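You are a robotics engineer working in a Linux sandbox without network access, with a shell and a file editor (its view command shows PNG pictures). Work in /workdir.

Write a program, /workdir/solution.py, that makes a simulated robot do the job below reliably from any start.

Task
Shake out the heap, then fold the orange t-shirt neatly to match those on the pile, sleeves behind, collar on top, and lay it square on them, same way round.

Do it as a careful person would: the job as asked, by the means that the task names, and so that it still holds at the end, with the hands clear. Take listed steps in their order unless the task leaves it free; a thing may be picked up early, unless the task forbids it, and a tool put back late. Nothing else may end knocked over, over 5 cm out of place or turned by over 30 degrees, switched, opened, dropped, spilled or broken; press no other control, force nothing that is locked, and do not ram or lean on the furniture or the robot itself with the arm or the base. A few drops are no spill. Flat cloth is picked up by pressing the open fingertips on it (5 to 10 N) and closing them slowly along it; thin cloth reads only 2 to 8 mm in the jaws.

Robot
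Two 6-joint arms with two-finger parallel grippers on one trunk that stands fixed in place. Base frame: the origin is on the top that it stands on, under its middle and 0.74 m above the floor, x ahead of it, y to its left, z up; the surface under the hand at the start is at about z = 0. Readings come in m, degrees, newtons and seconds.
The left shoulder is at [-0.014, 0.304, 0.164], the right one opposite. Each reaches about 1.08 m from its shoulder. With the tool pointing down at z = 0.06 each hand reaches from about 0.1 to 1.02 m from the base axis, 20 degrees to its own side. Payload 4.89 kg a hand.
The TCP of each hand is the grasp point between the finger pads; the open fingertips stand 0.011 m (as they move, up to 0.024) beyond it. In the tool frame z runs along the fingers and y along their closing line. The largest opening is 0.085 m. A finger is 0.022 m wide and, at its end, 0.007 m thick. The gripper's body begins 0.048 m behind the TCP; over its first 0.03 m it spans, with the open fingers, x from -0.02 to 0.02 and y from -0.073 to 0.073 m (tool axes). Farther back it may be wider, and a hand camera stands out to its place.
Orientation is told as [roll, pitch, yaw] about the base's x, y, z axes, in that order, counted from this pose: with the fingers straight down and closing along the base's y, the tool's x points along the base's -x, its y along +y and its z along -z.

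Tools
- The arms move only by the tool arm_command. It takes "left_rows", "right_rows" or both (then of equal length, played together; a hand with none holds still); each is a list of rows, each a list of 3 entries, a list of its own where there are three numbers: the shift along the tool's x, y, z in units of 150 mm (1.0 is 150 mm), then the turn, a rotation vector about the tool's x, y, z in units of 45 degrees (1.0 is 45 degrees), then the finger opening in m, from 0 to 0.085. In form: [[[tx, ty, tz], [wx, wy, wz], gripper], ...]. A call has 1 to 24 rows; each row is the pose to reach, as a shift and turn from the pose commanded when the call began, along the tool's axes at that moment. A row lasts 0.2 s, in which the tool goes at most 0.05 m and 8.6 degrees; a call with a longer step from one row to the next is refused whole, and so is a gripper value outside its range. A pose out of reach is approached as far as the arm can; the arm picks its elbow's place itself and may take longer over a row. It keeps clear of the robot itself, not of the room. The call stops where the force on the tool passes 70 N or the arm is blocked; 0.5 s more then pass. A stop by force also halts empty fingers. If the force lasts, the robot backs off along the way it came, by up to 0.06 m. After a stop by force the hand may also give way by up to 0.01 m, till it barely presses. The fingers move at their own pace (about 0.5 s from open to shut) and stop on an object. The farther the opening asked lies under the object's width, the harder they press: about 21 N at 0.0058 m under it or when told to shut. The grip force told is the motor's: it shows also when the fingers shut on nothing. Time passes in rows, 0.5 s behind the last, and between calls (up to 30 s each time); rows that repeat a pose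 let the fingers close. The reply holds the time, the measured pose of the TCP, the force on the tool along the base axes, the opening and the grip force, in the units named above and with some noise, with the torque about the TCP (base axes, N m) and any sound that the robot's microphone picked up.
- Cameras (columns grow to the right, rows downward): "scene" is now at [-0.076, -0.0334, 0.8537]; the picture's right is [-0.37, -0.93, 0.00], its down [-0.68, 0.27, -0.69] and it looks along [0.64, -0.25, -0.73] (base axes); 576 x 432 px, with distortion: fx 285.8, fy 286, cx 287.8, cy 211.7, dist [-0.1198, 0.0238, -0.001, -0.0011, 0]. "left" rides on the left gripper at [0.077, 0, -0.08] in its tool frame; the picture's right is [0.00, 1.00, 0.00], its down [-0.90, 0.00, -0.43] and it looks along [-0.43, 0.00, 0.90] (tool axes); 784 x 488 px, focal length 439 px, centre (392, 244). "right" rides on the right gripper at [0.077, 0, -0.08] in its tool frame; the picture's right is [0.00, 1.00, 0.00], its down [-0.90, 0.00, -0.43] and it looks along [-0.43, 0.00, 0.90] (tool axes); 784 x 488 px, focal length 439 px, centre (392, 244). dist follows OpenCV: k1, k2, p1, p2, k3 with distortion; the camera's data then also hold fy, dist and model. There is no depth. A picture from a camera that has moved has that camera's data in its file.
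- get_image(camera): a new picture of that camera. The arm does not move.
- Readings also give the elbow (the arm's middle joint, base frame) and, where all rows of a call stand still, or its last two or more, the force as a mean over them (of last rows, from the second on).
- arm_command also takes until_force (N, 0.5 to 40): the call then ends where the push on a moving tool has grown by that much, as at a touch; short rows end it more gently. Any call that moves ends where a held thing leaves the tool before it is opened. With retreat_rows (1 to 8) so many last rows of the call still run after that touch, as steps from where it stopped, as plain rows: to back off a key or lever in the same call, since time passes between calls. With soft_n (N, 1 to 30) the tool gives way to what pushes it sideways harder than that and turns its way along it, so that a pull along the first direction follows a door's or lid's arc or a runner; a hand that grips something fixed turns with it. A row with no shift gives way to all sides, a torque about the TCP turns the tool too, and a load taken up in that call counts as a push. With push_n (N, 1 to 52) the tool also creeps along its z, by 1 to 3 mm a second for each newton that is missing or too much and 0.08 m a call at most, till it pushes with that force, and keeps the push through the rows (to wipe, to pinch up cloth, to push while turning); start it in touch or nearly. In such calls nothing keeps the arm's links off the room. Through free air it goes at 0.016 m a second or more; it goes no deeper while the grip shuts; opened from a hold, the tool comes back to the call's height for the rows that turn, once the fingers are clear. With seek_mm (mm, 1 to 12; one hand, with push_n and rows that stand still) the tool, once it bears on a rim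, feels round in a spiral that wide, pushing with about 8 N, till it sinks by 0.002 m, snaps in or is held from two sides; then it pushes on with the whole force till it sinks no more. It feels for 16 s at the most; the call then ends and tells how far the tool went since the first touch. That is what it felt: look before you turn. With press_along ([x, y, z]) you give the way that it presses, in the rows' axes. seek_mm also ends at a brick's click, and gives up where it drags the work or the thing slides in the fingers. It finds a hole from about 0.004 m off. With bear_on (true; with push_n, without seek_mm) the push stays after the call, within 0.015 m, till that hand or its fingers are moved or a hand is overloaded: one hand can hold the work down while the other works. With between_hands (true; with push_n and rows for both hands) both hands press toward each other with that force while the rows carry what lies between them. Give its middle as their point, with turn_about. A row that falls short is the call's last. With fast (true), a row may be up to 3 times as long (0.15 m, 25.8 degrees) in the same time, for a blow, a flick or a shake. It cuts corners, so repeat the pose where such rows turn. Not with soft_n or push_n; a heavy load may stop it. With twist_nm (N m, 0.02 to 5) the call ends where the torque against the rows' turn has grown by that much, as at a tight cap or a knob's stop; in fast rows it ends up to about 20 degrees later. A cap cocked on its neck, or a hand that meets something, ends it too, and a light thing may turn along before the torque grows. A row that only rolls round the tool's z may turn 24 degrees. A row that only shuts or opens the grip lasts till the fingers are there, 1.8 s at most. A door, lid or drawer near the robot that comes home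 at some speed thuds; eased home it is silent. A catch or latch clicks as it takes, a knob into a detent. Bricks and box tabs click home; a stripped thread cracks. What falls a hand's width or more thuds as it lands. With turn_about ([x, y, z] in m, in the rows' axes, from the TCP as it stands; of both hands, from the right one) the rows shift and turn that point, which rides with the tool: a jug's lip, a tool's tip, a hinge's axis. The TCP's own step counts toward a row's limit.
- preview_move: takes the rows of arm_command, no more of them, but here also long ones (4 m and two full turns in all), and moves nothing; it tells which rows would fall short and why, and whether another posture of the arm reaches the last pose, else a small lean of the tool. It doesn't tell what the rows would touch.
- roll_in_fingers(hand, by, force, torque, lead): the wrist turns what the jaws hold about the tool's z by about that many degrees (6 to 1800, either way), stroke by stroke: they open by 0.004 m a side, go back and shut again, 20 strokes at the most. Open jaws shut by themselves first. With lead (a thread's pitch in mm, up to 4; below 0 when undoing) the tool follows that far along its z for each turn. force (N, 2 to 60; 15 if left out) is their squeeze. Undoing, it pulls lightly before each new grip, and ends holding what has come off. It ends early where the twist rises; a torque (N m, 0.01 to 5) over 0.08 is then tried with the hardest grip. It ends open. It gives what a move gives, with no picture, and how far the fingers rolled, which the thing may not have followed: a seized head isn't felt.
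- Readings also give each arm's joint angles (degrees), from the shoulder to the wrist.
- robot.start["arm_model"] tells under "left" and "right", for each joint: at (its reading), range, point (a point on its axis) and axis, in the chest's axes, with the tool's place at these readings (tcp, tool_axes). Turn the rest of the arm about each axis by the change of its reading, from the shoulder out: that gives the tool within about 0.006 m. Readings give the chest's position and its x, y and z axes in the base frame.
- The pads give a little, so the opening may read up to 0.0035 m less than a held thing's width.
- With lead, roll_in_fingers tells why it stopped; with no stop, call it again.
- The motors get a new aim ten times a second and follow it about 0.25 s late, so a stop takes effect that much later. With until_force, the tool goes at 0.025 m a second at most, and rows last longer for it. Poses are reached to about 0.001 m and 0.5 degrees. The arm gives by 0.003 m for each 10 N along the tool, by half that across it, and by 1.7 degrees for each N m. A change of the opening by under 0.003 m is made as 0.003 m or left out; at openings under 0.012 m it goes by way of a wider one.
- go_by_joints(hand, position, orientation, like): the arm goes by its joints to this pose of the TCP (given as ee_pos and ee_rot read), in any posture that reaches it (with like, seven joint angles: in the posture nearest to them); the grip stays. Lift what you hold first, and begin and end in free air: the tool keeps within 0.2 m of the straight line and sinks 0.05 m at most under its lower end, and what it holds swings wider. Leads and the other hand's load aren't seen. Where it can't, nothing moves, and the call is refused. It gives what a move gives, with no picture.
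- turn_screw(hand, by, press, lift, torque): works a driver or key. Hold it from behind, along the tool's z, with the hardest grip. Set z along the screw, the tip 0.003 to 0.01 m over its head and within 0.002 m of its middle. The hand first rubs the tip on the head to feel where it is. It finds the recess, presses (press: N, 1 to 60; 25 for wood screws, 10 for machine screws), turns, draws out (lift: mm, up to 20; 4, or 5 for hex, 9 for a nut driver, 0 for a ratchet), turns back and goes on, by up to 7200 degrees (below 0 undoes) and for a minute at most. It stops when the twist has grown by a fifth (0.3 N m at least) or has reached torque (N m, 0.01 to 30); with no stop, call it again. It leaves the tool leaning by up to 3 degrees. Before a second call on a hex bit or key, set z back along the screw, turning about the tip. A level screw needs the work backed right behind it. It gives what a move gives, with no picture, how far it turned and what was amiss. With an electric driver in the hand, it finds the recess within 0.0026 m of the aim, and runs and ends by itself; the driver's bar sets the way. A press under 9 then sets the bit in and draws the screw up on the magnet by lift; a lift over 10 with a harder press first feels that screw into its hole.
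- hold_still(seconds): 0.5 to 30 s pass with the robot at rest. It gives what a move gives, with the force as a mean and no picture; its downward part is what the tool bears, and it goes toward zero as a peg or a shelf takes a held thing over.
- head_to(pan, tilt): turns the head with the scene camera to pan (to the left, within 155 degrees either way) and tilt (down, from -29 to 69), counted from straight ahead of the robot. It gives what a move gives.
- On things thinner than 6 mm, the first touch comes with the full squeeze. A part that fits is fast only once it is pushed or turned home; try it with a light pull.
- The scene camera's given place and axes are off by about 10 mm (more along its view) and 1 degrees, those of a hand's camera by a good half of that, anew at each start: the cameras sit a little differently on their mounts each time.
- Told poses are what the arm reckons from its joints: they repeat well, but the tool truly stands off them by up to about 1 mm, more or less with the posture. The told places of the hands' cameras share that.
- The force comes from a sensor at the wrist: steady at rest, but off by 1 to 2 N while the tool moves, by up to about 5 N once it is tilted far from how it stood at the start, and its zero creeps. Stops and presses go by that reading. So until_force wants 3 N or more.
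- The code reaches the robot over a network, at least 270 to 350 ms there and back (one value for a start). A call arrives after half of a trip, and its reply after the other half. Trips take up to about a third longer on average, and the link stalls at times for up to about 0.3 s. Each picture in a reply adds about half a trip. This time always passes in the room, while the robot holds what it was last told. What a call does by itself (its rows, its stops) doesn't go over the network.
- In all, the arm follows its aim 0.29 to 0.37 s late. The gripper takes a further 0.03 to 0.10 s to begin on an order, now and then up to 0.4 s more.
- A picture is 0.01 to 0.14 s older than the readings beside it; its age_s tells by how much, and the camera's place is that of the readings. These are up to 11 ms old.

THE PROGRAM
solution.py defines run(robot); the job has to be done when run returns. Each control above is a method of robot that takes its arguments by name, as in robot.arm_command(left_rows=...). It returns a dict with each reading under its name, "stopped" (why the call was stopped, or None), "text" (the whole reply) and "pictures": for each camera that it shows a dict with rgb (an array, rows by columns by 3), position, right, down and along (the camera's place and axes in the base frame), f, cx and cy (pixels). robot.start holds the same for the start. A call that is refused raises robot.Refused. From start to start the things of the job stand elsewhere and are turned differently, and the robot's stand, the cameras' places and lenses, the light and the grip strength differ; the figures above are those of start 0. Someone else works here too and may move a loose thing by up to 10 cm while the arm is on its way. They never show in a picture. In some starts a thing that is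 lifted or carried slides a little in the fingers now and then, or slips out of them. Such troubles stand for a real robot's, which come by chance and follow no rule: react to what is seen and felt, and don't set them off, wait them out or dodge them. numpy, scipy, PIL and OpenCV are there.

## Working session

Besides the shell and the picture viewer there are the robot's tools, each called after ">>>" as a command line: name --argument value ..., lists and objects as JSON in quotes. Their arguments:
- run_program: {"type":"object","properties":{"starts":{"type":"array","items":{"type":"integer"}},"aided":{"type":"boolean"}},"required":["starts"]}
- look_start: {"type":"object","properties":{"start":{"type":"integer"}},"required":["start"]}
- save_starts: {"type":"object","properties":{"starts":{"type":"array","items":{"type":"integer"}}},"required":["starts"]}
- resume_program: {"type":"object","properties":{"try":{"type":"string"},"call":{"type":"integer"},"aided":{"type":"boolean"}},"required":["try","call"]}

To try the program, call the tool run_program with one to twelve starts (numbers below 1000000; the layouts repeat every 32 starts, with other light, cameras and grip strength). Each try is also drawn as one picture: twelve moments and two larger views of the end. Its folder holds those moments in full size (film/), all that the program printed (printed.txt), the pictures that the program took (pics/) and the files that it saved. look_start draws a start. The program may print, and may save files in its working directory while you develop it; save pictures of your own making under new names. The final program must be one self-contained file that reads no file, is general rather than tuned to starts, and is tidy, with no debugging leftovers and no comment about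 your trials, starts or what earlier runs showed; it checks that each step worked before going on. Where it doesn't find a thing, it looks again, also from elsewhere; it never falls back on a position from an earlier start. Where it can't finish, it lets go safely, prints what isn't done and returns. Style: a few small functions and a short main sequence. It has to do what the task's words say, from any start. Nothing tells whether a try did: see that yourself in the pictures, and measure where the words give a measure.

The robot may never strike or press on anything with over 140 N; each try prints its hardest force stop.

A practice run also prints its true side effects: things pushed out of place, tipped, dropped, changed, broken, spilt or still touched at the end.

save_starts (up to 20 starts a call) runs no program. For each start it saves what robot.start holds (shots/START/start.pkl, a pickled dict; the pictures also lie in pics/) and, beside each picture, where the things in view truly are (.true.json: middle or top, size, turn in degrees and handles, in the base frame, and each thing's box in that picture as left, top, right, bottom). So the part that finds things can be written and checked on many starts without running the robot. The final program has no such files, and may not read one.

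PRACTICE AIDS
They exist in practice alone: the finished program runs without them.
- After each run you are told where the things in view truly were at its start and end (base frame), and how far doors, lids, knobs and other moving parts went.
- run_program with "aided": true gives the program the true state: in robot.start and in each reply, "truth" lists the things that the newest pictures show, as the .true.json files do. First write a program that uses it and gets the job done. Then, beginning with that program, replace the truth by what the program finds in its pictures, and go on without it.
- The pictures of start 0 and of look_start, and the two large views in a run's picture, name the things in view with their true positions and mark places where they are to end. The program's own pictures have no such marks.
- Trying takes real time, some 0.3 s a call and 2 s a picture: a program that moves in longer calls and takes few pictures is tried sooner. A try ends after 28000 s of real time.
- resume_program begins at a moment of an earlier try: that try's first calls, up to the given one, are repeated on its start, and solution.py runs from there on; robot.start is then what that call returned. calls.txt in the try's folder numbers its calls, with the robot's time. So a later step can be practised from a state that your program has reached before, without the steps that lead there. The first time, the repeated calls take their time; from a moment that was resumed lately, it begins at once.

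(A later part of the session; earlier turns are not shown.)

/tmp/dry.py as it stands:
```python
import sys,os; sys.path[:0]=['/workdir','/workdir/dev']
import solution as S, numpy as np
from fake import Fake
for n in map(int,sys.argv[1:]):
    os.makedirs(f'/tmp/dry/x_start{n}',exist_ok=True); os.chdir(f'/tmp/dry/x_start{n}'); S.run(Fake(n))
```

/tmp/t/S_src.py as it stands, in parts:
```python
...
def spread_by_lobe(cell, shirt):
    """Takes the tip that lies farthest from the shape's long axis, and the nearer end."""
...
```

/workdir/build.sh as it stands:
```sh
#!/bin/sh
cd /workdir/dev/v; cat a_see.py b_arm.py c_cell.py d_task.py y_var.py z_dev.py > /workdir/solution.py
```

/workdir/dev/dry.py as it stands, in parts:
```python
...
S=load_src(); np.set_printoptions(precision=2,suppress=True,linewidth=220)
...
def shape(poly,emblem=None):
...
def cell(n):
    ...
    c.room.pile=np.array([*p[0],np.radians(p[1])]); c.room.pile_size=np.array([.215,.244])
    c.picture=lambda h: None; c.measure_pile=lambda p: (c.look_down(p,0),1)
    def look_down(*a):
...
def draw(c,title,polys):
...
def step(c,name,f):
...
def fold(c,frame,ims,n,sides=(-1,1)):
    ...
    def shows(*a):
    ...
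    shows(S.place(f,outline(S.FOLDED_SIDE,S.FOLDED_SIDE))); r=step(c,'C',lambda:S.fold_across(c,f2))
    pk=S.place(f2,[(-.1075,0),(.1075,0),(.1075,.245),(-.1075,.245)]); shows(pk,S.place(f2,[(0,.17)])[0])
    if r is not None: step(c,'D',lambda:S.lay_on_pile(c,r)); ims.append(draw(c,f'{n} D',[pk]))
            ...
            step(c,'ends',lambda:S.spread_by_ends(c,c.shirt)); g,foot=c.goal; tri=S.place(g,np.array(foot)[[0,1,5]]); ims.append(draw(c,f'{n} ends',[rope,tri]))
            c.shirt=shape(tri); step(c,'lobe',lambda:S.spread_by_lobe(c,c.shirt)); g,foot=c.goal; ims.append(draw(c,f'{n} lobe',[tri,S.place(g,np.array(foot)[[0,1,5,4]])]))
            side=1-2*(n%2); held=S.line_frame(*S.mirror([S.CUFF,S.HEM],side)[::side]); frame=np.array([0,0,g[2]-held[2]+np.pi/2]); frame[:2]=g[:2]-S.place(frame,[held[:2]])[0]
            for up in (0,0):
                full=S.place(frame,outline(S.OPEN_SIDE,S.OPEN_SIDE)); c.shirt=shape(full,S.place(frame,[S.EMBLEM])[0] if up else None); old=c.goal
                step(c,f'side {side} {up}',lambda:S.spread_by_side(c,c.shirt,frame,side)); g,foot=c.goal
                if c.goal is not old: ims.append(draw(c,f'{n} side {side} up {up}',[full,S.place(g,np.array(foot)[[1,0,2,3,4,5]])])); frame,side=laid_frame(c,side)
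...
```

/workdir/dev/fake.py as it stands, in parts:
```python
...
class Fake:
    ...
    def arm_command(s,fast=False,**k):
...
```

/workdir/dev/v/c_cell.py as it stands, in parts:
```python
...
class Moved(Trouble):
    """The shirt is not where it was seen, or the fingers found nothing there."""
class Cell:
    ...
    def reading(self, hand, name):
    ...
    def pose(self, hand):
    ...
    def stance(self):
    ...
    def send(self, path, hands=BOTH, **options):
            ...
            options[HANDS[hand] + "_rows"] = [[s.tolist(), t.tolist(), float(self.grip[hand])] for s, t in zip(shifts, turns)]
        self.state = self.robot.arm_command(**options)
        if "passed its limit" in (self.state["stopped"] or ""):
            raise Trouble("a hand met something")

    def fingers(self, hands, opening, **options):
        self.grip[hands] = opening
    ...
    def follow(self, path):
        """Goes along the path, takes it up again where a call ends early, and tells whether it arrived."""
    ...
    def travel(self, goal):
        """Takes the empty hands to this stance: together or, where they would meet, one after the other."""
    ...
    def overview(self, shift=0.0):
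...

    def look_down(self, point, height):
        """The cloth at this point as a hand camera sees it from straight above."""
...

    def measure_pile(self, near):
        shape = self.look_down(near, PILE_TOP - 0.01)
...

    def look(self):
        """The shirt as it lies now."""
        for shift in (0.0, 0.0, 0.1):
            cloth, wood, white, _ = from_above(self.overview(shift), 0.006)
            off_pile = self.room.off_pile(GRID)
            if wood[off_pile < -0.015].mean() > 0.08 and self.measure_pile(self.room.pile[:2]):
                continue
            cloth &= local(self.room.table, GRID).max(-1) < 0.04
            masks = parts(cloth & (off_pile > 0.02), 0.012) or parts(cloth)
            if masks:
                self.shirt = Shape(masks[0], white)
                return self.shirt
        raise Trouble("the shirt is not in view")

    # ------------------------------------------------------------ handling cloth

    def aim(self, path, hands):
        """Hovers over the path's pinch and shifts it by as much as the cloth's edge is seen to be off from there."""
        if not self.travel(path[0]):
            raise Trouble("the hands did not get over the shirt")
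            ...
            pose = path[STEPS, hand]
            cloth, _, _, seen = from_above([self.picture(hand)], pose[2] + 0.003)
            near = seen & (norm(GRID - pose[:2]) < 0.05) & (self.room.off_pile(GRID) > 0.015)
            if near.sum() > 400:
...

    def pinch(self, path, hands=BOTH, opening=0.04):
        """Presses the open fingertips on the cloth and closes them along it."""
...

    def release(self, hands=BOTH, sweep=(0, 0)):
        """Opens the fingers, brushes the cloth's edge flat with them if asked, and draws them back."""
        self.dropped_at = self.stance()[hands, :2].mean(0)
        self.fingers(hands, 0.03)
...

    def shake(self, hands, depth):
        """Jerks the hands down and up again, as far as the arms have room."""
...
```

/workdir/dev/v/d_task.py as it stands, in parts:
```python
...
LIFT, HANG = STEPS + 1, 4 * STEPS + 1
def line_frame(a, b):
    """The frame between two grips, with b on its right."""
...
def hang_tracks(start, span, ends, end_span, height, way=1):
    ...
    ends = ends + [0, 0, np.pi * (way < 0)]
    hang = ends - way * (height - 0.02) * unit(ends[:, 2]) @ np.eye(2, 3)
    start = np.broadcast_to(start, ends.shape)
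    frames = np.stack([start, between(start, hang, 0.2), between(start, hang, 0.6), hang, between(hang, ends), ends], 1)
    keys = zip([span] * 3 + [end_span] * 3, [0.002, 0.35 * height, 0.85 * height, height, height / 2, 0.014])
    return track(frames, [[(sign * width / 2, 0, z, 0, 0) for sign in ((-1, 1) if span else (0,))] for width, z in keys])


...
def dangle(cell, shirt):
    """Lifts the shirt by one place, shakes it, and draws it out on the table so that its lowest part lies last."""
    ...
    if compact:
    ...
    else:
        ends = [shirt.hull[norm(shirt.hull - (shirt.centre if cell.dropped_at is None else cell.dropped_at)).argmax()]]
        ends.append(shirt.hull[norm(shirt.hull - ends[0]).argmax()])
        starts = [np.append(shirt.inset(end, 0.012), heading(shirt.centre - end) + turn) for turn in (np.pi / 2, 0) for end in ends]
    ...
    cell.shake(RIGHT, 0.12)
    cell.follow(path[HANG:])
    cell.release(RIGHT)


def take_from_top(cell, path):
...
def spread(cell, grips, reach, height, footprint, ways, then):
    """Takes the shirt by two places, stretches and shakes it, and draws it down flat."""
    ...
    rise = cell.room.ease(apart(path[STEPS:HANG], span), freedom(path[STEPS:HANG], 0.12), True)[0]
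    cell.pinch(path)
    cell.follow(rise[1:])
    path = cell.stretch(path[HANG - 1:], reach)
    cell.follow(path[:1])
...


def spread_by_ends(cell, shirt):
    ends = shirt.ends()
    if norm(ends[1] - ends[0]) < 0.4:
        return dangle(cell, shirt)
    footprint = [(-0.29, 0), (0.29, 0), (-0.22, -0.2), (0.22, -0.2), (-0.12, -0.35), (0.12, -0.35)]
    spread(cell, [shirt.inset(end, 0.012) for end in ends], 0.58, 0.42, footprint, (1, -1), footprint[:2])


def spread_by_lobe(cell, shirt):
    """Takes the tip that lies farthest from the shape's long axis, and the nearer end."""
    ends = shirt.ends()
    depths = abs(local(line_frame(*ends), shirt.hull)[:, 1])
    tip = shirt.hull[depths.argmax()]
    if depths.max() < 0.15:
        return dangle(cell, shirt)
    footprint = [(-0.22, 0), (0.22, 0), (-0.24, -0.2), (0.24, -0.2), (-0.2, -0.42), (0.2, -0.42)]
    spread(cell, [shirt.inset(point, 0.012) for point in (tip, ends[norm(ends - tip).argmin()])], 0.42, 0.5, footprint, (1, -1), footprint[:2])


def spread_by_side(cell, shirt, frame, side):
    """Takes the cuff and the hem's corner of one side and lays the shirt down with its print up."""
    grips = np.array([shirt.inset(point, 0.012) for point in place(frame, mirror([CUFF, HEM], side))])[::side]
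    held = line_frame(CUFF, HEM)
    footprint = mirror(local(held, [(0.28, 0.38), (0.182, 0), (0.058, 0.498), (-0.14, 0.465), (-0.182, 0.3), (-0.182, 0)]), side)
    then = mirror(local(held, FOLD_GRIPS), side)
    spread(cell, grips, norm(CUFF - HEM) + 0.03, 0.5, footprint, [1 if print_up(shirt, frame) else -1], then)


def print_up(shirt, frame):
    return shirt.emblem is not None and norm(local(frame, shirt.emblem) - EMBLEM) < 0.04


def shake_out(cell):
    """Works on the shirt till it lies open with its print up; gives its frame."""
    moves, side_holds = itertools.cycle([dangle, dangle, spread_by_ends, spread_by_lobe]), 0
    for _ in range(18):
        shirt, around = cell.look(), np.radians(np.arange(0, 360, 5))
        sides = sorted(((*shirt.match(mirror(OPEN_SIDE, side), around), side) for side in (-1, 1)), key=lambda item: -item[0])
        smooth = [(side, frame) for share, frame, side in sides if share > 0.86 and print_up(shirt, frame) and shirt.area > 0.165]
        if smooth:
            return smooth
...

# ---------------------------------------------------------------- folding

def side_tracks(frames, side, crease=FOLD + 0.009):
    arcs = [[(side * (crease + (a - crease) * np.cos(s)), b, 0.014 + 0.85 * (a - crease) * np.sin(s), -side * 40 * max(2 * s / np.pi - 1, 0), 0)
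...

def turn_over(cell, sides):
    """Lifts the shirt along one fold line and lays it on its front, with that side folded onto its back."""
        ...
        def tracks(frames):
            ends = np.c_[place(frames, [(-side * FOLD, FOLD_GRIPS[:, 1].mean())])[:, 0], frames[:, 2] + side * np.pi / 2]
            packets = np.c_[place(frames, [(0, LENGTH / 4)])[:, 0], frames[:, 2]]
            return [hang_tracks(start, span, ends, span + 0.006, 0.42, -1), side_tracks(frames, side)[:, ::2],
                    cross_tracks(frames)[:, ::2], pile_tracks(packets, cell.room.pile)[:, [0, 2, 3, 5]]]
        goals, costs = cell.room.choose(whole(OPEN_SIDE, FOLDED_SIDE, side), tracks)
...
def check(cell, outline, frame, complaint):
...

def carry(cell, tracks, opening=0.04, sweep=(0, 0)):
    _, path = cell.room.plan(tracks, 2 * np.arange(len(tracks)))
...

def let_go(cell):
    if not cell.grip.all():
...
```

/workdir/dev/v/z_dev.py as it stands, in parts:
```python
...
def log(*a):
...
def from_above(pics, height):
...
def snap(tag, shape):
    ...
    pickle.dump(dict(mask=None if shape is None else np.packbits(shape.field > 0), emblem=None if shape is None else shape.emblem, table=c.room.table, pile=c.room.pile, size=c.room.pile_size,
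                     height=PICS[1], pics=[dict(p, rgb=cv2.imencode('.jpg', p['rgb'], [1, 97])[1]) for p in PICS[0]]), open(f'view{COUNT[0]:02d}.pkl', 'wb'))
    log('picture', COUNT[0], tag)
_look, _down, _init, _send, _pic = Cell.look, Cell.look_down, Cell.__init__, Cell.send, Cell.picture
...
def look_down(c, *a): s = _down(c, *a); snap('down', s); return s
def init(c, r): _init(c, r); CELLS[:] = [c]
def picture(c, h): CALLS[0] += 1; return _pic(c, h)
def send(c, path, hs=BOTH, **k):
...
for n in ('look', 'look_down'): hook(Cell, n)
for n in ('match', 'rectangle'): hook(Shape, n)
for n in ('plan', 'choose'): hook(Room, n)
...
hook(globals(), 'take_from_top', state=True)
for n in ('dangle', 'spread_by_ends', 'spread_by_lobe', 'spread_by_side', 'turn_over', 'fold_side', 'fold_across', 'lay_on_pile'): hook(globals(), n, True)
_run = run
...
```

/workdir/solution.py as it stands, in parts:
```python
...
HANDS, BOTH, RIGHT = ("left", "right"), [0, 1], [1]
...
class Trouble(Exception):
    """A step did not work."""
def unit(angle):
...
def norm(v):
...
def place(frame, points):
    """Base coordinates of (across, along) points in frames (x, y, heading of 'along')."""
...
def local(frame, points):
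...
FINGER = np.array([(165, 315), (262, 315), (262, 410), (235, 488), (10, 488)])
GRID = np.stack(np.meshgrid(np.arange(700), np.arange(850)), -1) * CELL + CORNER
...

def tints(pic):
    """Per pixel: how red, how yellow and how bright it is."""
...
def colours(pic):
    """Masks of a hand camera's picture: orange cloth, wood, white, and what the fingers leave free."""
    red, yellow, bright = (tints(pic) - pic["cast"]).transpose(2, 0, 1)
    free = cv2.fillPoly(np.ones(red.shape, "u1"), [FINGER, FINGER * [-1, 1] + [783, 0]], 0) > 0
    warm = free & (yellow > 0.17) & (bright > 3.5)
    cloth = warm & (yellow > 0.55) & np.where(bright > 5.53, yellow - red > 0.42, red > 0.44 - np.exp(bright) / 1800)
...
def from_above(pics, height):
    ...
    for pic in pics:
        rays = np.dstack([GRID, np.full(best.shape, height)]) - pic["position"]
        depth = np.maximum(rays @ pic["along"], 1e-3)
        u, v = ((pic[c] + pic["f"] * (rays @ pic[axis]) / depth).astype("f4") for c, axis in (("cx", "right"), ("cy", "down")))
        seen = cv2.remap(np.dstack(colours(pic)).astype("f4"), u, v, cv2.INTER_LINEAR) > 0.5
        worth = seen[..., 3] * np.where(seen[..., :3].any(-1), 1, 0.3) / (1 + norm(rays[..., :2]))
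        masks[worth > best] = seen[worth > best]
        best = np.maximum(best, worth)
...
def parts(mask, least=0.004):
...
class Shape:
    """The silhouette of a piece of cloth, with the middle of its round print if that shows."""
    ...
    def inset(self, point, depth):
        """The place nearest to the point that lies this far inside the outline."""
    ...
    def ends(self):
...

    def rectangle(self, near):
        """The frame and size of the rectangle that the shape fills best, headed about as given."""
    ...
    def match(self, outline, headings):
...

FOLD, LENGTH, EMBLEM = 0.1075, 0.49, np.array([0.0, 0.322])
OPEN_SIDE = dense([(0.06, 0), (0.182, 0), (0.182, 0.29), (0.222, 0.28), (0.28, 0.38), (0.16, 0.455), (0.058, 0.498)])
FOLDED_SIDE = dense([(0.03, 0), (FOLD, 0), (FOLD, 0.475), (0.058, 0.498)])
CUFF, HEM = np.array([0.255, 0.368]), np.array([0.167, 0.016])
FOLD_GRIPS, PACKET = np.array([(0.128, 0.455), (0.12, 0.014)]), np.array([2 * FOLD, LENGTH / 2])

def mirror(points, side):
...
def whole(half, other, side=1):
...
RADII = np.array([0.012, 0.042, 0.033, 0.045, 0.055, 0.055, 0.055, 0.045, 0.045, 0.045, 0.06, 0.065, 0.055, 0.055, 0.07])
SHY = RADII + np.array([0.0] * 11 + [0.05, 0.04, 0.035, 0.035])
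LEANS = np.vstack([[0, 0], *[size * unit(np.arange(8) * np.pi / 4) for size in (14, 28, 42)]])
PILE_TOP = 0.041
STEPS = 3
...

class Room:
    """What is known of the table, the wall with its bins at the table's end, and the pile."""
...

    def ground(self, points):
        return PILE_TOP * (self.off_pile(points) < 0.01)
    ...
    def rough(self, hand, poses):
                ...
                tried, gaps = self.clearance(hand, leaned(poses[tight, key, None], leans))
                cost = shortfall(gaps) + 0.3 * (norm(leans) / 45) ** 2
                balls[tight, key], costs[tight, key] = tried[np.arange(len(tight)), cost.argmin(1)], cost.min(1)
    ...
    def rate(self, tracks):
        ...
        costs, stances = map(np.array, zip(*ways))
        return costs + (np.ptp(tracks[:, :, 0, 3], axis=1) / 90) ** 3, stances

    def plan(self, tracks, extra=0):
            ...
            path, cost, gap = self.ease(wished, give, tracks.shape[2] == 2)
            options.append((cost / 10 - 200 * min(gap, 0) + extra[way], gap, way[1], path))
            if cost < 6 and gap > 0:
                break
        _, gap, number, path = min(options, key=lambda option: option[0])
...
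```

View /tmp/m.jpg

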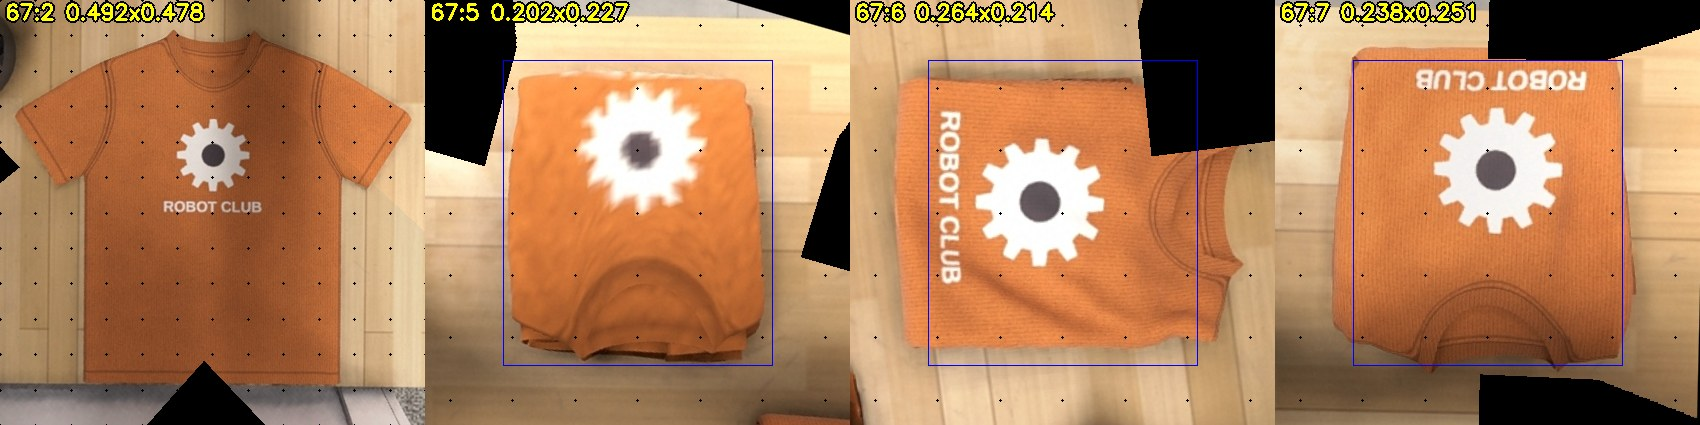

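```bash
cd /workdir; cp -r dev/v dev/v009; python3 - <<'E'
import re
def sub(f,a,b,n=1):
    p=f'/workdir/dev/v/{f}.py'; s=open(p).read()
    assert s.count(a)>=1,(f,a)
    open(p,'w').write(s.replace(a,b) if n==0 else s.replace(a,b,n))
# ---- a_see
sub('a_see','''def tints(pic):''','''def in_picture(pic, points):
    rays = (points - pic["position"]) @ np.array([pic["right"], pic["down"], pic["along"]]).T
    return ([pic["cx"], pic["cy"]] + pic["f"] * rays[..., :2] / np.maximum(rays[..., 2:], 0.02)).astype("f4")


def tints(pic):''')
sub('a_see','''white, and what the fingers leave free."""''','''white, and what is not screened off."""''')
sub('a_see','''    free = cv2.fillPoly(np.ones(red.shape, "u1"), [FINGER, FINGER * [-1, 1] + [783, 0]], 0) > 0
''','''    free = np.ones(red.shape, "u1")
    for screen in (FINGER, FINGER * [-1, 1] + [783, 0], *pic.get("blind", [])):
        cv2.fillConvexPoly(free, cv2.convexHull(screen.astype("i4")), 0)
    free = free > 0
''')
sub('a_see','''        rays = np.dstack([GRID, np.full(best.shape, height)]) - pic["position"]
        depth = np.maximum(rays @ pic["along"], 1e-3)
        u, v = ((pic[c] + pic["f"] * (rays @ pic[axis]) / depth).astype("f4") for c, axis in (("cx", "right"), ("cy", "down")))
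        seen = cv2.remap(np.dstack(colours(pic)).astype("f4"), u, v, cv2.INTER_LINEAR) > 0.5
        worth = seen[..., 3] * np.where(seen[..., :3].any(-1), 1, 0.3) / (1 + norm(rays[..., :2]))
''','''        pixels = in_picture(pic, np.dstack([GRID, np.full(best.shape, height)]))
        seen = cv2.remap(np.dstack(colours(pic)).astype("f4"), pixels, None, cv2.INTER_LINEAR) > 0.5
        worth = seen @ [1, 1, 0.2, 0.2] / (1 + norm(GRID - pic["position"][:2]))
''')
sub('a_see','''    def rectangle(self, near):''','''    def side(self):
        """The two tips that look most like a cuff and a corner of the hem, with the armpit between, and their misfit."""
        around = np.vstack([radius * unit(np.arange(24) * np.pi / 12) for radius in (0.03, 0.05)])
        blunt = np.maximum((self.depth(self.hull[:, None] + around) > 0).mean(1) - 0.27, 0)
        gaps = -self.depth(np.linspace(self.hull[:, None], self.hull[None], 13, axis=2))
        misfit = abs(gaps - np.interp(np.linspace(0, 1, 13), [0, 0.3, 1], [0, 0.05, 0])).mean(-1) / 0.01
        misfit += abs(norm(self.hull[:, None] - self.hull) - 0.385) / 0.05 + (blunt[:, None] + blunt) / 0.15
        return self.hull[list(np.unravel_index(misfit.argmin(), misfit.shape))], misfit.min()

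    def rectangle(self, near):''')
sub('a_see','FOLD, LENGTH, EMBLEM = 0.1075,','FOLD, LENGTH, EMBLEM = 0.1,')
sub('a_see','(FOLD, 0.475)','(FOLD, 0.478)')
sub('a_see','np.array([(0.128, 0.455), (0.12, 0.014)]), np.array([2 * FOLD, LENGTH / 2])','np.array([(0.106, 0.463), (0.107, 0.015)]), np.array([0.207, 0.24])')
# ---- b_arm
sub('b_arm','np.array([0.0] * 11 + [0.05, 0.04, 0.035, 0.035])','np.array([0.035, 0.023] + [0.0] * 9 + [0.05, 0.04, 0.025, 0.025])')
sub('b_arm','''class Room:''','''def crossing(paths):
    return 10 * np.maximum(paths[..., 1, 1] - paths[..., 0, 1], 0).mean(-1)


def weak_pinch(leans):
    return (norm(leans) / 32) ** 4


class Room:''')
sub('b_arm','''cost = shortfall(gaps) + 0.3 * (norm(leans) / 45) ** 2''','''cost = shortfall(gaps) + weak_pinch(leans) * (0.1 if key else 1)''')
sub('b_arm','''return costs + (np.ptp(''','''return costs + crossing(stances) + (np.ptp(''')
sub('b_arm','''            options.append((cost / 10 - 200 * min(gap, 0) + extra[way], gap, way[1], path))
            if cost < 6 and gap > 0:
''','''            cost = cost / 10 - 200 * min(gap, 0) + crossing(path) + weak_pinch(path[STEPS, :, 4:]).sum()
            options.append((cost + extra[way], gap, way[1], path))
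            if cost < 0.8:
''')
sub('b_arm','''    def ground(self, points):''','''    def pile_box(self):
        corners = place(self.pile, np.array([(1, 1), (1, -1), (-1, -1), (-1, 1)]) * (self.pile_size / 2 + 0.015))
        return np.vstack([np.c_[corners, np.full(4, height)] for height in (0, PILE_TOP)])

    def ground(self, points):''')
# ---- c_cell
p='/workdir/dev/v/c_cell.py'; s=open(p).read()
a=s.index('    def look_down('); b=s.index('    def measure_pile(')
s=s[:a]+'''    def view_of(self, point):
        """A hand camera's picture from straight above this point."""
        hand = int(point[1] < -0.1)
        views = np.array([REST] * 19)
        views[:, hand] = [[*(point + 0.035 * unit(a)), 0.36, np.degrees(a), *(22 * unit(a))] for a in np.radians(np.arange(-135, 136, 15))]
        self.travel(views[(shortfall(self.room.gaps(views)) + abs(views[:, hand, 3] - self.pose(hand)[3]) / 1000).argmin()])
        return self.picture(hand)

    def without_pile(self, pic):
        return dict(pic, blind=[in_picture(pic, self.room.pile_box())])

    def look_down(self, point, height):
        """The cloth at this point, seen from close by."""
        pic = self.view_of(point)
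        cloth, _, white, _ = from_above([pic if height > PILE_TOP / 2 else self.without_pile(pic)], height)
        masks = parts(cloth & (norm(GRID - point) < 0.3))
        return Shape(min(masks, key=lambda mask: norm(GRID[mask] - point).mean()), white) if masks else None

'''+s[b:]
a=s.index('    def look(self)'); b=s.index('    # ------------------------------------------------------------ handling')
s=s[:a]+'''    def look(self):
        """The shirt as it lies now, with further views where its outline is hidden."""
        pics = self.overview()
        if from_above(pics, PILE_TOP)[1][self.room.off_pile(GRID) < -0.015].mean() > 0.08:
            self.measure_pile(self.room.pile[:2])
        for more in (True, True, False):
            cloth, wood, white, _ = from_above([self.without_pile(pic) for pic in pics], 0.006)
            masks = parts(cloth & (local(self.room.table, GRID).max(-1) < 0.04), 0.008)
            rim = ndimage.binary_dilation(masks[0], iterations=5) if masks else True
            hidden = parts(rim & ~cloth & ~wood & (self.room.free(GRID) > 0), 0.0002)
            if not (hidden and more):
                break
            pics.append(self.view_of(GRID[hidden[0]].mean(0)))
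        self.shirt = Shape(masks[0], white) if masks else self.look_down(self.room.pile[:2], PILE_TOP)
        if self.shirt is None:
            raise Trouble("the shirt is not in view")
        return self.shirt

'''+s[b:]
s=s.replace('''from_above([self.picture(hand)], pose[2] + 0.003)
            near = seen & (norm(GRID - pose[:2]) < 0.05) & (self.room.off_pile(GRID) > 0.015)''','''from_above([self.without_pile(self.picture(hand))], pose[2] + 0.003)
            near = seen & (norm(GRID - pose[:2]) < 0.05)''')
a=s.index('    def pinch('); b=s.index('    def release(')
s=s[:a]+'''    def pinch(self, path, hands=BOTH, opening=0.04, thickness=0.0012):
        """Presses the open fingertips on the cloth and closes them along it, anew where they took too few layers."""
        self.aim(path, hands)
        down, missing = path[1:STEPS + 1].copy(), hands
        down[-1, :, 2] += 0.011 * np.sin(np.radians(norm(down[-1, :, 4:])))
        self.grip[hands] = opening
        self.follow(down)
        for again in range(3):
            self.fingers(missing, 0, push_n=10 if again else V["press"])
            missing = [hand for hand in hands if self.reading(hand, "gripper_width") < thickness]
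            if not missing or again == 2:
                break
            self.fingers(missing, 0.06)
            down = np.array([self.stance()] * 2)
            for hand in missing:
                down[:, hand, :2] = self.shirt.inset(down[0, hand, :2], self.shirt.depth(down[:1, hand, :2])[0] + 0.005)
                down[:, hand, 2] += [0.02, 0.003]
            self.follow(down)
        if not all(map(self.holds, hands)):
            self.release(hands)
            raise Moved("the fingers found no cloth")

'''+s[b:]
s=s.replace('self.dropped_at = self.stance()[hands, :2].mean(0)','self.dropped_at = self.stance()[hands, :2]')
s=s.replace('''        self.state = self.robot.arm_command(**options)
''','''        try:
            self.state = self.robot.arm_command(**options)
        except self.robot.Refused as refusal:
            raise Trouble(f"a move was refused: {refusal}")
''')
open(p,'w').write(s)
# ---- d_task
p='/workdir/dev/v/d_task.py'; s=open(p).read()
s=s.replace('way * (height - 0.02) * unit','way * (height + V["drag"]) * unit')
s=s.replace('''    keys = zip([span] * 3 + [end_span] * 3, [0.002, 0.35 * height, 0.85 * height, height, height / 2, 0.014])
    return track(frames, [[(sign * width / 2, 0, z, 0, 0) for sign in ((-1, 1) if span else (0,))] for width, z in keys])''',
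'''    keys = zip([span] * 3 + [end_span] * 3, [0.002, 0.35 * height, 0.85 * height, height, height / 2, 0.014], [0, 0, 0, 0, 10, 20])
    return track(frames, [[(sign * width / 2, 0, z, 0, way * lean) for sign in ((-1, 1) if span else (0,))] for width, z, lean in keys])''')
s=s.replace('''        ends = [shirt.hull[norm(shirt.hull - (shirt.centre if cell.dropped_at is None else cell.dropped_at)).argmax()]]
''','''        ends = [shirt.hull[norm(shirt.hull[:, None] - (shirt.centre if cell.dropped_at is None else cell.dropped_at)).min(1).argmax()]]
''')
s=s.replace('''    cell.follow(path[HANG:])
    cell.release(RIGHT)
''','''    cell.follow(path[HANG:])
    cell.release(RIGHT)
    return not compact
''')
a=s.index('def spread_by_ends('); b=s.index('# ---------------------------------------------------------------- folding')
s=s[:a]+'''def spread_by_ends(cell, shirt):
    footprint = [(-0.29, 0), (0.29, 0), (-0.22, -0.2), (0.22, -0.2), (-0.12, -0.35), (0.12, -0.35)]
    spread(cell, [shirt.inset(end, 0.012) for end in shirt.ends()], 0.58, 0.42, footprint, (1, -1), footprint[:2])


def spread_by_side(cell, shirt, tips):
    """Takes a cuff and the hem's corner below it, and lays the shirt down with its print up."""
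    side = 1 if local(line_frame(*tips), shirt.centre)[1] < 0 else -1
    held = line_frame(CUFF, HEM)
    footprint = mirror(local(held, [(0.28, 0.38), (0.182, 0), (0.058, 0.498), (-0.14, 0.465), (-0.182, 0.3), (-0.182, 0)]), side)
    grips = np.array([shirt.inset(tip, 0.012) for tip in tips])[::side]
    spread(cell, grips, norm(CUFF - HEM) + 0.03, 0.5, footprint, [-1 if shirt.emblem is None else 1], mirror(local(held, FOLD_GRIPS), side))


def open_sides(shirt):
    """The sides that lie smooth, with their frames, if the shirt lies open with its print up."""
    if shirt.emblem is None or shirt.area < 0.16:
        return []
    fits = [(side, *shirt.match(mirror(OPEN_SIDE, side), np.radians(np.arange(0, 360, 5)))) for side in (-1, 1)]
    return [(side, frame) for side, share, frame in fits if share > 0.8 and norm(local(frame, shirt.emblem) - EMBLEM) < 0.03]


def shake_out(cell):
    """Works on the shirt till it lies open: by a tip, then by both ends, then by one side as long as that helps."""
    drawn_out, patience, widest = False, 3, 0
    for _ in range(24):
        shirt = cell.look()
        sides, (tips, misfit) = open_sides(shirt), shirt.side()
        if sides:
            return sides
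        try:
            if patience and misfit < (3.4 if shirt.area > 0.11 else 2.4):
                patience, widest = patience - (shirt.area < widest + 0.015), max(widest, shirt.area)
                drawn_out = spread_by_side(cell, shirt, tips)
            elif drawn_out and norm(np.diff(shirt.ends(), axis=0)) > 0.42:
                drawn_out = spread_by_ends(cell, shirt)
            else:
                drawn_out, patience, widest = dangle(cell, shirt), 2, 0
        except Moved as trouble:
            print("looking again:", trouble)
        except Trouble as trouble:
            print("trying another way:", trouble)
            drawn_out, patience = False, 0
            let_go(cell)
    raise Trouble("the shirt does not come to lie open")


'''+s[b:]
a=s.index('def side_tracks('); b=s.index('def turn_over(')
s=s[:a]+'''def side_tracks(frames, side):
    arcs = [[(side * (crease + (a - crease) * np.cos(s)), b, 0.014 + 0.85 * (a - crease) * np.sin(s), -side * 40 * max(2 * s / np.pi - 1, 0), 0)
             for (a, b), crease in ((CUFF, FOLD + 0.028), (HEM, FOLD + 0.01))] for s in np.radians(np.arange(0, 181, 45))]
    tracks = track(frames[:, None], arcs, 0)
    tracks[:, 0, :, 2] = 0.002
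    return tracks


def turned(frames):
    """The strip's frames as seen from the end that stays."""
    return np.c_[place(frames, [(0, LENGTH)])[:, 0], frames[:, 2] + np.pi] if V["flip"] else frames


def cross_tracks(frames, grips=((-0.082, 0.462), (0.082, 0.462))):
    arc, crease = [(1, 0.004), (0.6, 0.14), (0, 0.2), (-0.6, 0.12), (-1, 0.026)], V["crease"]
    return track(frames[:, None], [[(a, crease + share * (b - crease), z, 12 * np.sign(a), 0) for a, b in grips] for share, z in arc], 0)


def packet_frames(frames):
    return np.c_[place(frames, [(0, LENGTH * (0.75 if V["flip"] else 0.25))])[:, 0], frames[:, 2]]


def pile_tracks(frames, pile, size=PACKET, inward=0.0):
    half, edge, H, way = size[0] / 2 - 0.022, size[1] / 2 - 0.016, V["H"], -1 if V["flip"] else 1
    pile = np.broadcast_to(pile, frames.shape)
    keys = [(frames, way * edge, 0.008, 0), (frames, way * (edge - 0.05), 0.13, 0), (between(frames, pile), -0.08, H, 0),
            (pile, -0.15, H, 0), (pile, 0.02, 0.14, 25), (pile, 0.108, PILE_TOP + 0.02, 30)]
    spots = [[(inward - half, along, z, -12, tilt), (half, along, z, 12, tilt)] for _, along, z, tilt in keys]
    return track(np.stack([key[0] for key in keys], 1), spots)


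'''+s[b:]
s=s.replace('''            packets = np.c_[place(frames, [(0, LENGTH / 4)])[:, 0], frames[:, 2]]
''','')
s=s.replace('cross_tracks(frames)[:, ::2], pile_tracks(packets, cell.room.pile)','cross_tracks(turned(frames))[:, ::2], pile_tracks(packet_frames(frames), cell.room.pile)')
s=s.replace('''    cell.pinch(path)
    cell.follow(path[LIFT:HANG])
    cell.shake(BOTH, 0.04)''','''    cell.pinch(path, BOTH, V["open_a"], 0.0026)
    cell.follow(path[LIFT:HANG])
    cell.shake(BOTH, 0.04)''')
a=s.index('def carry('); b=s.index('def let_go(')
s=s[:a]+'''def carry(cell, tracks, opening, thickness, sweep=(0, 0)):
    _, path = cell.room.plan(tracks, 2 * np.arange(len(tracks)))
    cell.pinch(path, BOTH, opening, thickness)
    cell.follow(path[LIFT:])
    cell.release(BOTH, sweep)


def fold_side(cell, side, frame):
    frame = check(cell, whole(OPEN_SIDE, FOLDED_SIDE, side), frame, "the shirt did not come down flat")
    carry(cell, side_tracks(frame[None], side), 0.04, 0.0012, -side * 0.03 * unit(frame[2] - np.pi / 2))
    return frame


def fold_across(cell, frame):
    """Folds one end over onto the other; gives the packet's frame."""
    frame = check(cell, whole(FOLDED_SIDE, FOLDED_SIDE), frame, "the sides are not folded straight")
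    seen = turned(frame[None])[0]
    spots = local(seen, cell.shirt.points)
    grips = []
    for edge, sign in zip(np.percentile(spots[abs(spots[:, 1] - 0.45) < 0.015, 0], [1, 99]), (1, -1)):
        across = edge + sign * V["in_a"]
        grips.append((across, spots[abs(spots[:, 0] - across) < 0.005, 1].max() - 0.02))
    carry(cell, cross_tracks(seen[None], grips), V["w"], 0.0024, -V["sweep"] * unit(seen[2]))
    return packet_frames(frame[None])[0]


def check_packet(shirt, near):
    if shirt is None or (shirt.emblem is None) != V["flip"]:
        raise Trouble("the wrong side of the shirt is on top")
    frame, size = shirt.rectangle(near)
    if abs(size - PACKET).max() > 0.055 or shirt.area < 0.8 * size.prod():
        raise Trouble("the folded shirt is not square")
    return frame, size


def lay_on_pile(cell, frame):
    cell.measure_pile(cell.room.pile[:2])
    cell.shirt = cell.look_down(frame[:2], 0.012)
    frame, size = check_packet(cell.shirt, frame[2])
    carry(cell, np.vstack([pile_tracks(frame[None], cell.room.pile, size, inward) for inward in (0, 0.025, 0.05)]), 0.045, 0.004)
    stack = cell.look_down(cell.room.pile[:2], PILE_TOP + 0.012)
    stack.rectangle(cell.room.pile[2])


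'''+s[b:]
open(p,'w').write(s)
E
cat > dev/v/y_var.py <<'E'


import os
try: _n = int(os.getcwd().split('start')[-1].split('_')[0])
except ValueError: _n = int(os.environ.get('N', 0))
_C = [dict(flip=False, crease=.233, sweep=0, in_a=.018, w=.04, H=.22), dict(flip=True, crease=.222, sweep=0, in_a=.018, w=.04, H=.27),
      dict(flip=False, crease=.247, sweep=.03, in_a=.02, w=.05, H=.27), dict(flip=True, crease=.232, sweep=.02, in_a=.02, w=.05, H=.27)]
V = dict(_C[_n % 4], cap=2000, attempts=2, **[dict(open_a=.05, press=7, drag=.04), dict(open_a=.04, press=10, drag=.04), dict(open_a=.05, press=10, drag=.0)][_n % 3])
E
python3 - <<'E'
p='/workdir/dev/v/z_dev.py'; s=open(p).read()
s=s.replace("'spread_by_lobe', ","")
s=s.replace("for n in ('match', 'rectangle')","for n in ('match', 'rectangle', 'side')")
s=s.replace("def picture(c, h): CALLS[0] += 1; return _pic(c, h)","""TRUTH = [None]
class Spy:
    def __init__(s, r): s.r = r
    def __getattr__(s, n): return getattr(s.r, n)
    def get_image(s, **k):
        r = s.r.get_image(**k); t = r.get('truth')
        if t: TRUTH[0] = t
        return r
def picture(c, h): CALLS[0] += 1; return _pic(c, h)
_fing = Cell.fingers
def fingers(c, hs, o, **k):
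    _fing(c, hs, o, **k)
    if 'push_n' in k: log('  shut', k['push_n'], *[f"{'lr'[h]} {norm(c.pose(h)[4:]):.0f}deg w{c.reading(h, 'gripper_width')}" for h in hs])
Cell.fingers = fingers""")
s=s.replace("def init(c, r): _init(c, r)","def init(c, r): _init(c, Spy(r))")
s=s.replace("height=PICS[1], pics","height=PICS[1], truth=TRUTH[0], pics")
s=s.replace("    log('picture', COUNT[0], tag)","""    log('picture', COUNT[0], tag, len(PICS[0]))
    ts = TRUTH[0]['things'] if isinstance(TRUTH[0], dict) else TRUTH[0] or []
    log('  truth', *[{k: v for k, v in t.items() if k not in ('box', 'name', 'corners')} for t in ts if 'lies_open' in t])""")
open(p,'w').write(s)
E
sh build.sh; python3 -c "import ast;ast.parse(open('/workdir/solution.py').read())"; cat dev/fake.py | head -60
```

```text
"""Kinematic stand-in for dry runs: checks row limits and follows the rows exactly."""
import pickle, json, numpy as np
from scipy.spatial.transform import Rotation as Rot
D=np.diag([-1.,1,-1])
class Fake:
    class Refused(Exception): pass
    def __init__(s,n):
        s.start=pickle.load(open(f'/workdir/shots/{n}/start.pkl','rb')); s.start['truth']=json.load(open(f'/workdir/shots/{n}/pics/000_scene.true.json'))['things']; s.r=dict(s.start); s.trace=[]
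    def get_image(s,camera): return dict(s.r,pictures=s.start['pictures'])
    def hold_still(s,seconds): return dict(s.r)
    def arm_command(s,fast=False,**k):
        r=dict(s.r)
        for h in('left','right'):
            rows=k.get(h+'_rows')
            if not rows: continue
            assert len(rows)<=24
            R=Rot.from_euler('xyz',r[h+'_ee_rot'],degrees=True).as_matrix()@D; p0,q0=np.zeros(3),Rot.identity()
            for t,w,g in rows:
                p=np.array(t)*.15; q=Rot.from_rotvec(np.array(w)*45,degrees=True); f=3 if fast else 1
                assert np.linalg.norm(p-p0)<=.05*f and np.degrees((q0.inv()*q).magnitude())<=8.6*f and 0<=g<=.085,(p-p0,np.degrees((q0.inv()*q).magnitude()),g)
                p0,q0=p,q
            r[h+'_ee_pos']=list(r[h+'_ee_pos']+R@p); r[h+'_ee_rot']=list(Rot.from_matrix(R@q.as_matrix()@D).as_euler('xyz',degrees=True)); r[h+'_gripper_width']=max(g,.003)
            n=len(rows)
        r['time']+=n*.2+.8; s.r=r; return r
    def fix_joints(s):
        for h,y in s.yaw_hint.items(): s.r[('left','right')[h]+'_joint angles']=[0]*6+[-y*(2*h-1)]
```

```bash
cd /workdir; python3 - <<'E'
p='/workdir/dev/dry.py'; s=open(p).read()
s=s.replace("c.picture=lambda h: None;","c.picture=lambda h: None; c.without_pile=lambda p: p;")
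s=s.replace("""            c.shirt=shape(tri); step(c,'lobe',lambda:S.spread_by_lobe(c,c.shirt)); g,foot=c.goal; ims.append(draw(c,f'{n} lobe',[tri,S.place(g,np.array(foot)[[0,1,5,4]])]))
""","")
s=s.replace("S.spread_by_side(c,c.shirt,frame,side)","S.spread_by_side(c,c.shirt,S.place(frame,S.mirror([(.28,.38),(.182,0)],side)))")
s=s.replace("""pk=S.place(f2,[(-.1075,0),(.1075,0),(.1075,.245),(-.1075,.245)]); shows(pk,S.place(f2,[(0,.17)])[0])""","""pk=S.place(f2,np.array([(-.1,0),(.1,0),(.1,.25),(-.1,.25)])+[0,.245*S.V['flip']]); shows(pk,None if S.V['flip'] else S.place(f2,[(0,.17)])[0])""")
open(p,'w').write(s)
p='/workdir/dev/fake.py'; s=open(p).read(); s=s.replace('max(g,.003)','max(g,.005)'); open(p,'w').write(s)
E
(N=1 OUT=/tmp/m1.jpg python3 dev/dry.py 0 2 4 10 6 16 > /tmp/d1.txt 2>&1 &  N=2 OUT=/tmp/m2.jpg python3 dev/dry.py 1 2 3 10 12 17 > /tmp/d2.txt 2>&1; wait); cut -c1-200 /tmp/d1.txt /tmp/d2.txt
```

```text
0
    A ch 0.9 (3.9s) ch 6.8 (4.0s) pl#6 3 0.009 (1,1.0s) worst 0.009 26s cpu 10
    B pl#0 2 0.011 (1,0.5s) worst 0.01 26s cpu 1
    C pl#0 1 0.012 (1,1.1s) worst 0.012 21s cpu 2
    D pl#0 13 0.003 (8,8.6s) worst 0.003 36s cpu 10
2
    A ch 0.7 (3.9s) ch 1.2 (3.8s) pl#6 4 0.008 (8,9.7s) worst 0.008 36s cpu 18
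    B pl#0 1 0.012 (1,1.0s) worst 0.012 21s cpu 1
    C pl#0 1 0.011 (1,0.7s) worst 0.012 27s cpu 1
    D pl#0 0 0.011 (1,0.5s) worst 0.012 36s cpu 1
4
    A ch 0.2 (3.6s) ch 0.1 (3.7s) pl#0 3 0.008 (1,1.1s) worst -0.004 28s cpu 9
    B pl#0 0 0.011 (1,0.4s) worst 0.011 24s cpu 1
    C pl#0 2 0.011 (1,1.0s) worst 0.011 27s cpu 2
    D pl#0 0 0.012 (1,0.4s) worst 0.011 31s cpu 1
10
    A ch 0.5 (3.7s) ch 0.1 (4.1s) pl#4 12 -0.007 (8,9.0s) worst -0.006 33s cpu 17
    B pl#0 1 0.010 (1,0.5s) worst 0.011 24s cpu 1
    C pl#0 1 0.011 (1,1.0s) worst 0.012 27s cpu 2
    D pl#0 0 0.010 (1,0.1s) worst 0.01 38s cpu 1
6
    dangle ch 0.0 (0.7s) pl#0 0 0.004 (1,0.1s) worst 0.003 32s cpu 1
    ends ch 0.0 (1.9s) ch 0.0 (2.3s) pl#6 1 0.011 (1,0.6s) worst 0.011 28s cpu 5
    side 1 0 ch 0.0 (2.9s) pl#0 3 0.008 (1,1.4s) worst 0.006 36s cpu 6
    side -1 0 ch 0.0 (2.4s) pl#0 7 0.003 (1,0.9s) worst 0.003 35s cpu 4
    A ch 0.7 (3.9s) pl#0 1 0.011 (1,1.3s) worst 0.011 27s cpu 5
    B pl#0 1 0.012 (1,1.1s) worst 0.012 22s cpu 2
    C pl#0 2 0.011 (1,0.7s) worst 0.01 27s cpu 1
    D pl#0 1 0.011 (1,0.6s) worst 0.011 37s cpu 1
16
    dangle ch 0.0 (1.1s) pl#0 2 0.011 (1,0.7s) worst 0.007 32s cpu 2
    ends ch 0.7 (2.0s) ch 2.6 (2.4s) best -0.095 at 8 L19 [  0.11  -0.17   0.29 -24.83  48.32 -28.78] [  0.56  -0.37   0.29 -24.83 -13.56  21.15] TROUBLE the arms cannot make that move worst 0.022 1s 
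    side 1 0 ch 1.2 (3.0s) pl#1 5 0.009 (5,4.5s) worst 0.012 35s cpu 8
    side -1 0 ch 1.2 (2.8s) best -0.024 at 3 R16 [  0.22  -0.11   0.   104.99  -0.1    0.39] [  0.32  -0.47   0.   -75.01   0.76  -2.85] TROUBLE the arms cannot make that move worst 0.022 1s cpu 9
    A ch 8.8 (4.3s) pl#0 9 0.003 (8,7.1s) worst 0.003 22s cpu 12
    B best -0.035 at 3 G11 [ 0.3  -0.47  0.   85.79  2.61 35.42] [  0.24  -0.11   0.   -94.21   1.76  23.86] TROUBLE the arms cannot make that move worst 0.022 1s cpu 6
1
    A ch 0.7 (4.1s) ch 1.5 (4.0s) pl#6 8 0.008 (8,8.0s) worst 0.008 32s cpu 16
    B pl#0 2 0.011 (1,1.1s) worst 0.011 22s cpu 2
    C pl#0 4 0.009 (1,0.7s) worst 0.009 19s cpu 2
    D pl#0 0 0.012 (1,0.7s) worst 0.012 35s cpu 2
2
    A ch 0.1 (4.1s) ch 0.7 (3.9s) pl#6 3 0.008 (7,8.2s) worst 0.008 35s cpu 17
    B pl#0 1 0.012 (1,1.2s) worst 0.012 21s cpu 2
    C pl#0 1 0.011 (1,0.4s) worst 0.009 21s cpu 1
    D pl#0 0 0.012 (1,0.6s) worst 0.012 36s cpu 1
3
    A ch 0.2 (4.0s) ch 0.6 (3.7s) pl#6 1 0.010 (1,1.2s) worst 0.012 28s cpu 9
    B pl#0 0 0.013 (1,0.0s) worst 0.012 23s cpu 1
    C pl#0 1 0.011 (1,0.5s) worst 0.011 18s cpu 1
    D pl#0 0 0.012 (1,0.7s) worst 0.012 33s cpu 1
10
    A ch 0.2 (4.0s) ch 0.6 (3.8s) pl#3 13 -0.007 (8,8.7s) worst -0.006 33s cpu 17
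    B pl#0 1 0.011 (1,0.6s) worst 0.011 23s cpu 1
    C pl#0 2 0.010 (1,0.7s) worst 0.01 19s cpu 2
    D pl#0 0 0.011 (1,1.1s) worst 0.012 34s cpu 2
12
    dangle ch 0.0 (0.7s) pl#0 0 0.012 (1,0.0s) worst 0.012 32s cpu 1
    ends ch 0.0 (1.9s) ch 0.0 (1.9s) pl#6 0 0.010 (1,0.6s) worst 0.002 28s cpu 5
    side 1 0 ch 0.0 (2.1s) pl#3 12 -0.009 (8,5.6s) worst -0.011 34s cpu 8
    side -1 0 ch 0.0 (2.2s) pl#0 2 0.008 (1,1.4s) worst 0.01 32s cpu 4
    A ch 1.1 (3.4s) pl#0 0 0.010 (1,0.9s) worst 0.006 25s cpu 5
    B pl#0 0 0.025 (1,0.0s) worst 0.015 26s cpu 0
    C pl#0 1 0.011 (1,0.7s) worst 0.012 21s cpu 1
    D pl#0 1 0.011 (1,0.9s) worst 0.012 39s cpu 2
17
    dangle ch 0.0 (0.9s) pl#0 1 0.011 (1,0.5s) worst 0.004 32s cpu 1
    ends ch 1.7 (2.2s) ch 1.3 (1.9s) pl#9 3 0.009 (7,4.9s) worst 0.01 28s cpu 10
    side -1 0 ch 1.4 (3.1s) pl#3 10 0.001 (8,9.1s) worst 0.0 34s cpu 13
    side 1 0 ch 1.0 (2.6s) pl#0 6 0.006 (1,1.2s) worst 0.01 33s cpu 5
    A ch 1.9 (4.4s) pl#0 10 -0.001 (8,8.8s) worst 0.0 24s cpu 14
    B pl#0 7 -0.001 (8,4.6s) worst 0.0 25s cpu 5
    C pl#0 1 0.011 (1,0.6s) worst 0.011 18s cpu 1
    D pl#0 0 0.019 (1,0.0s) worst 0.012 34s cpu 1
```

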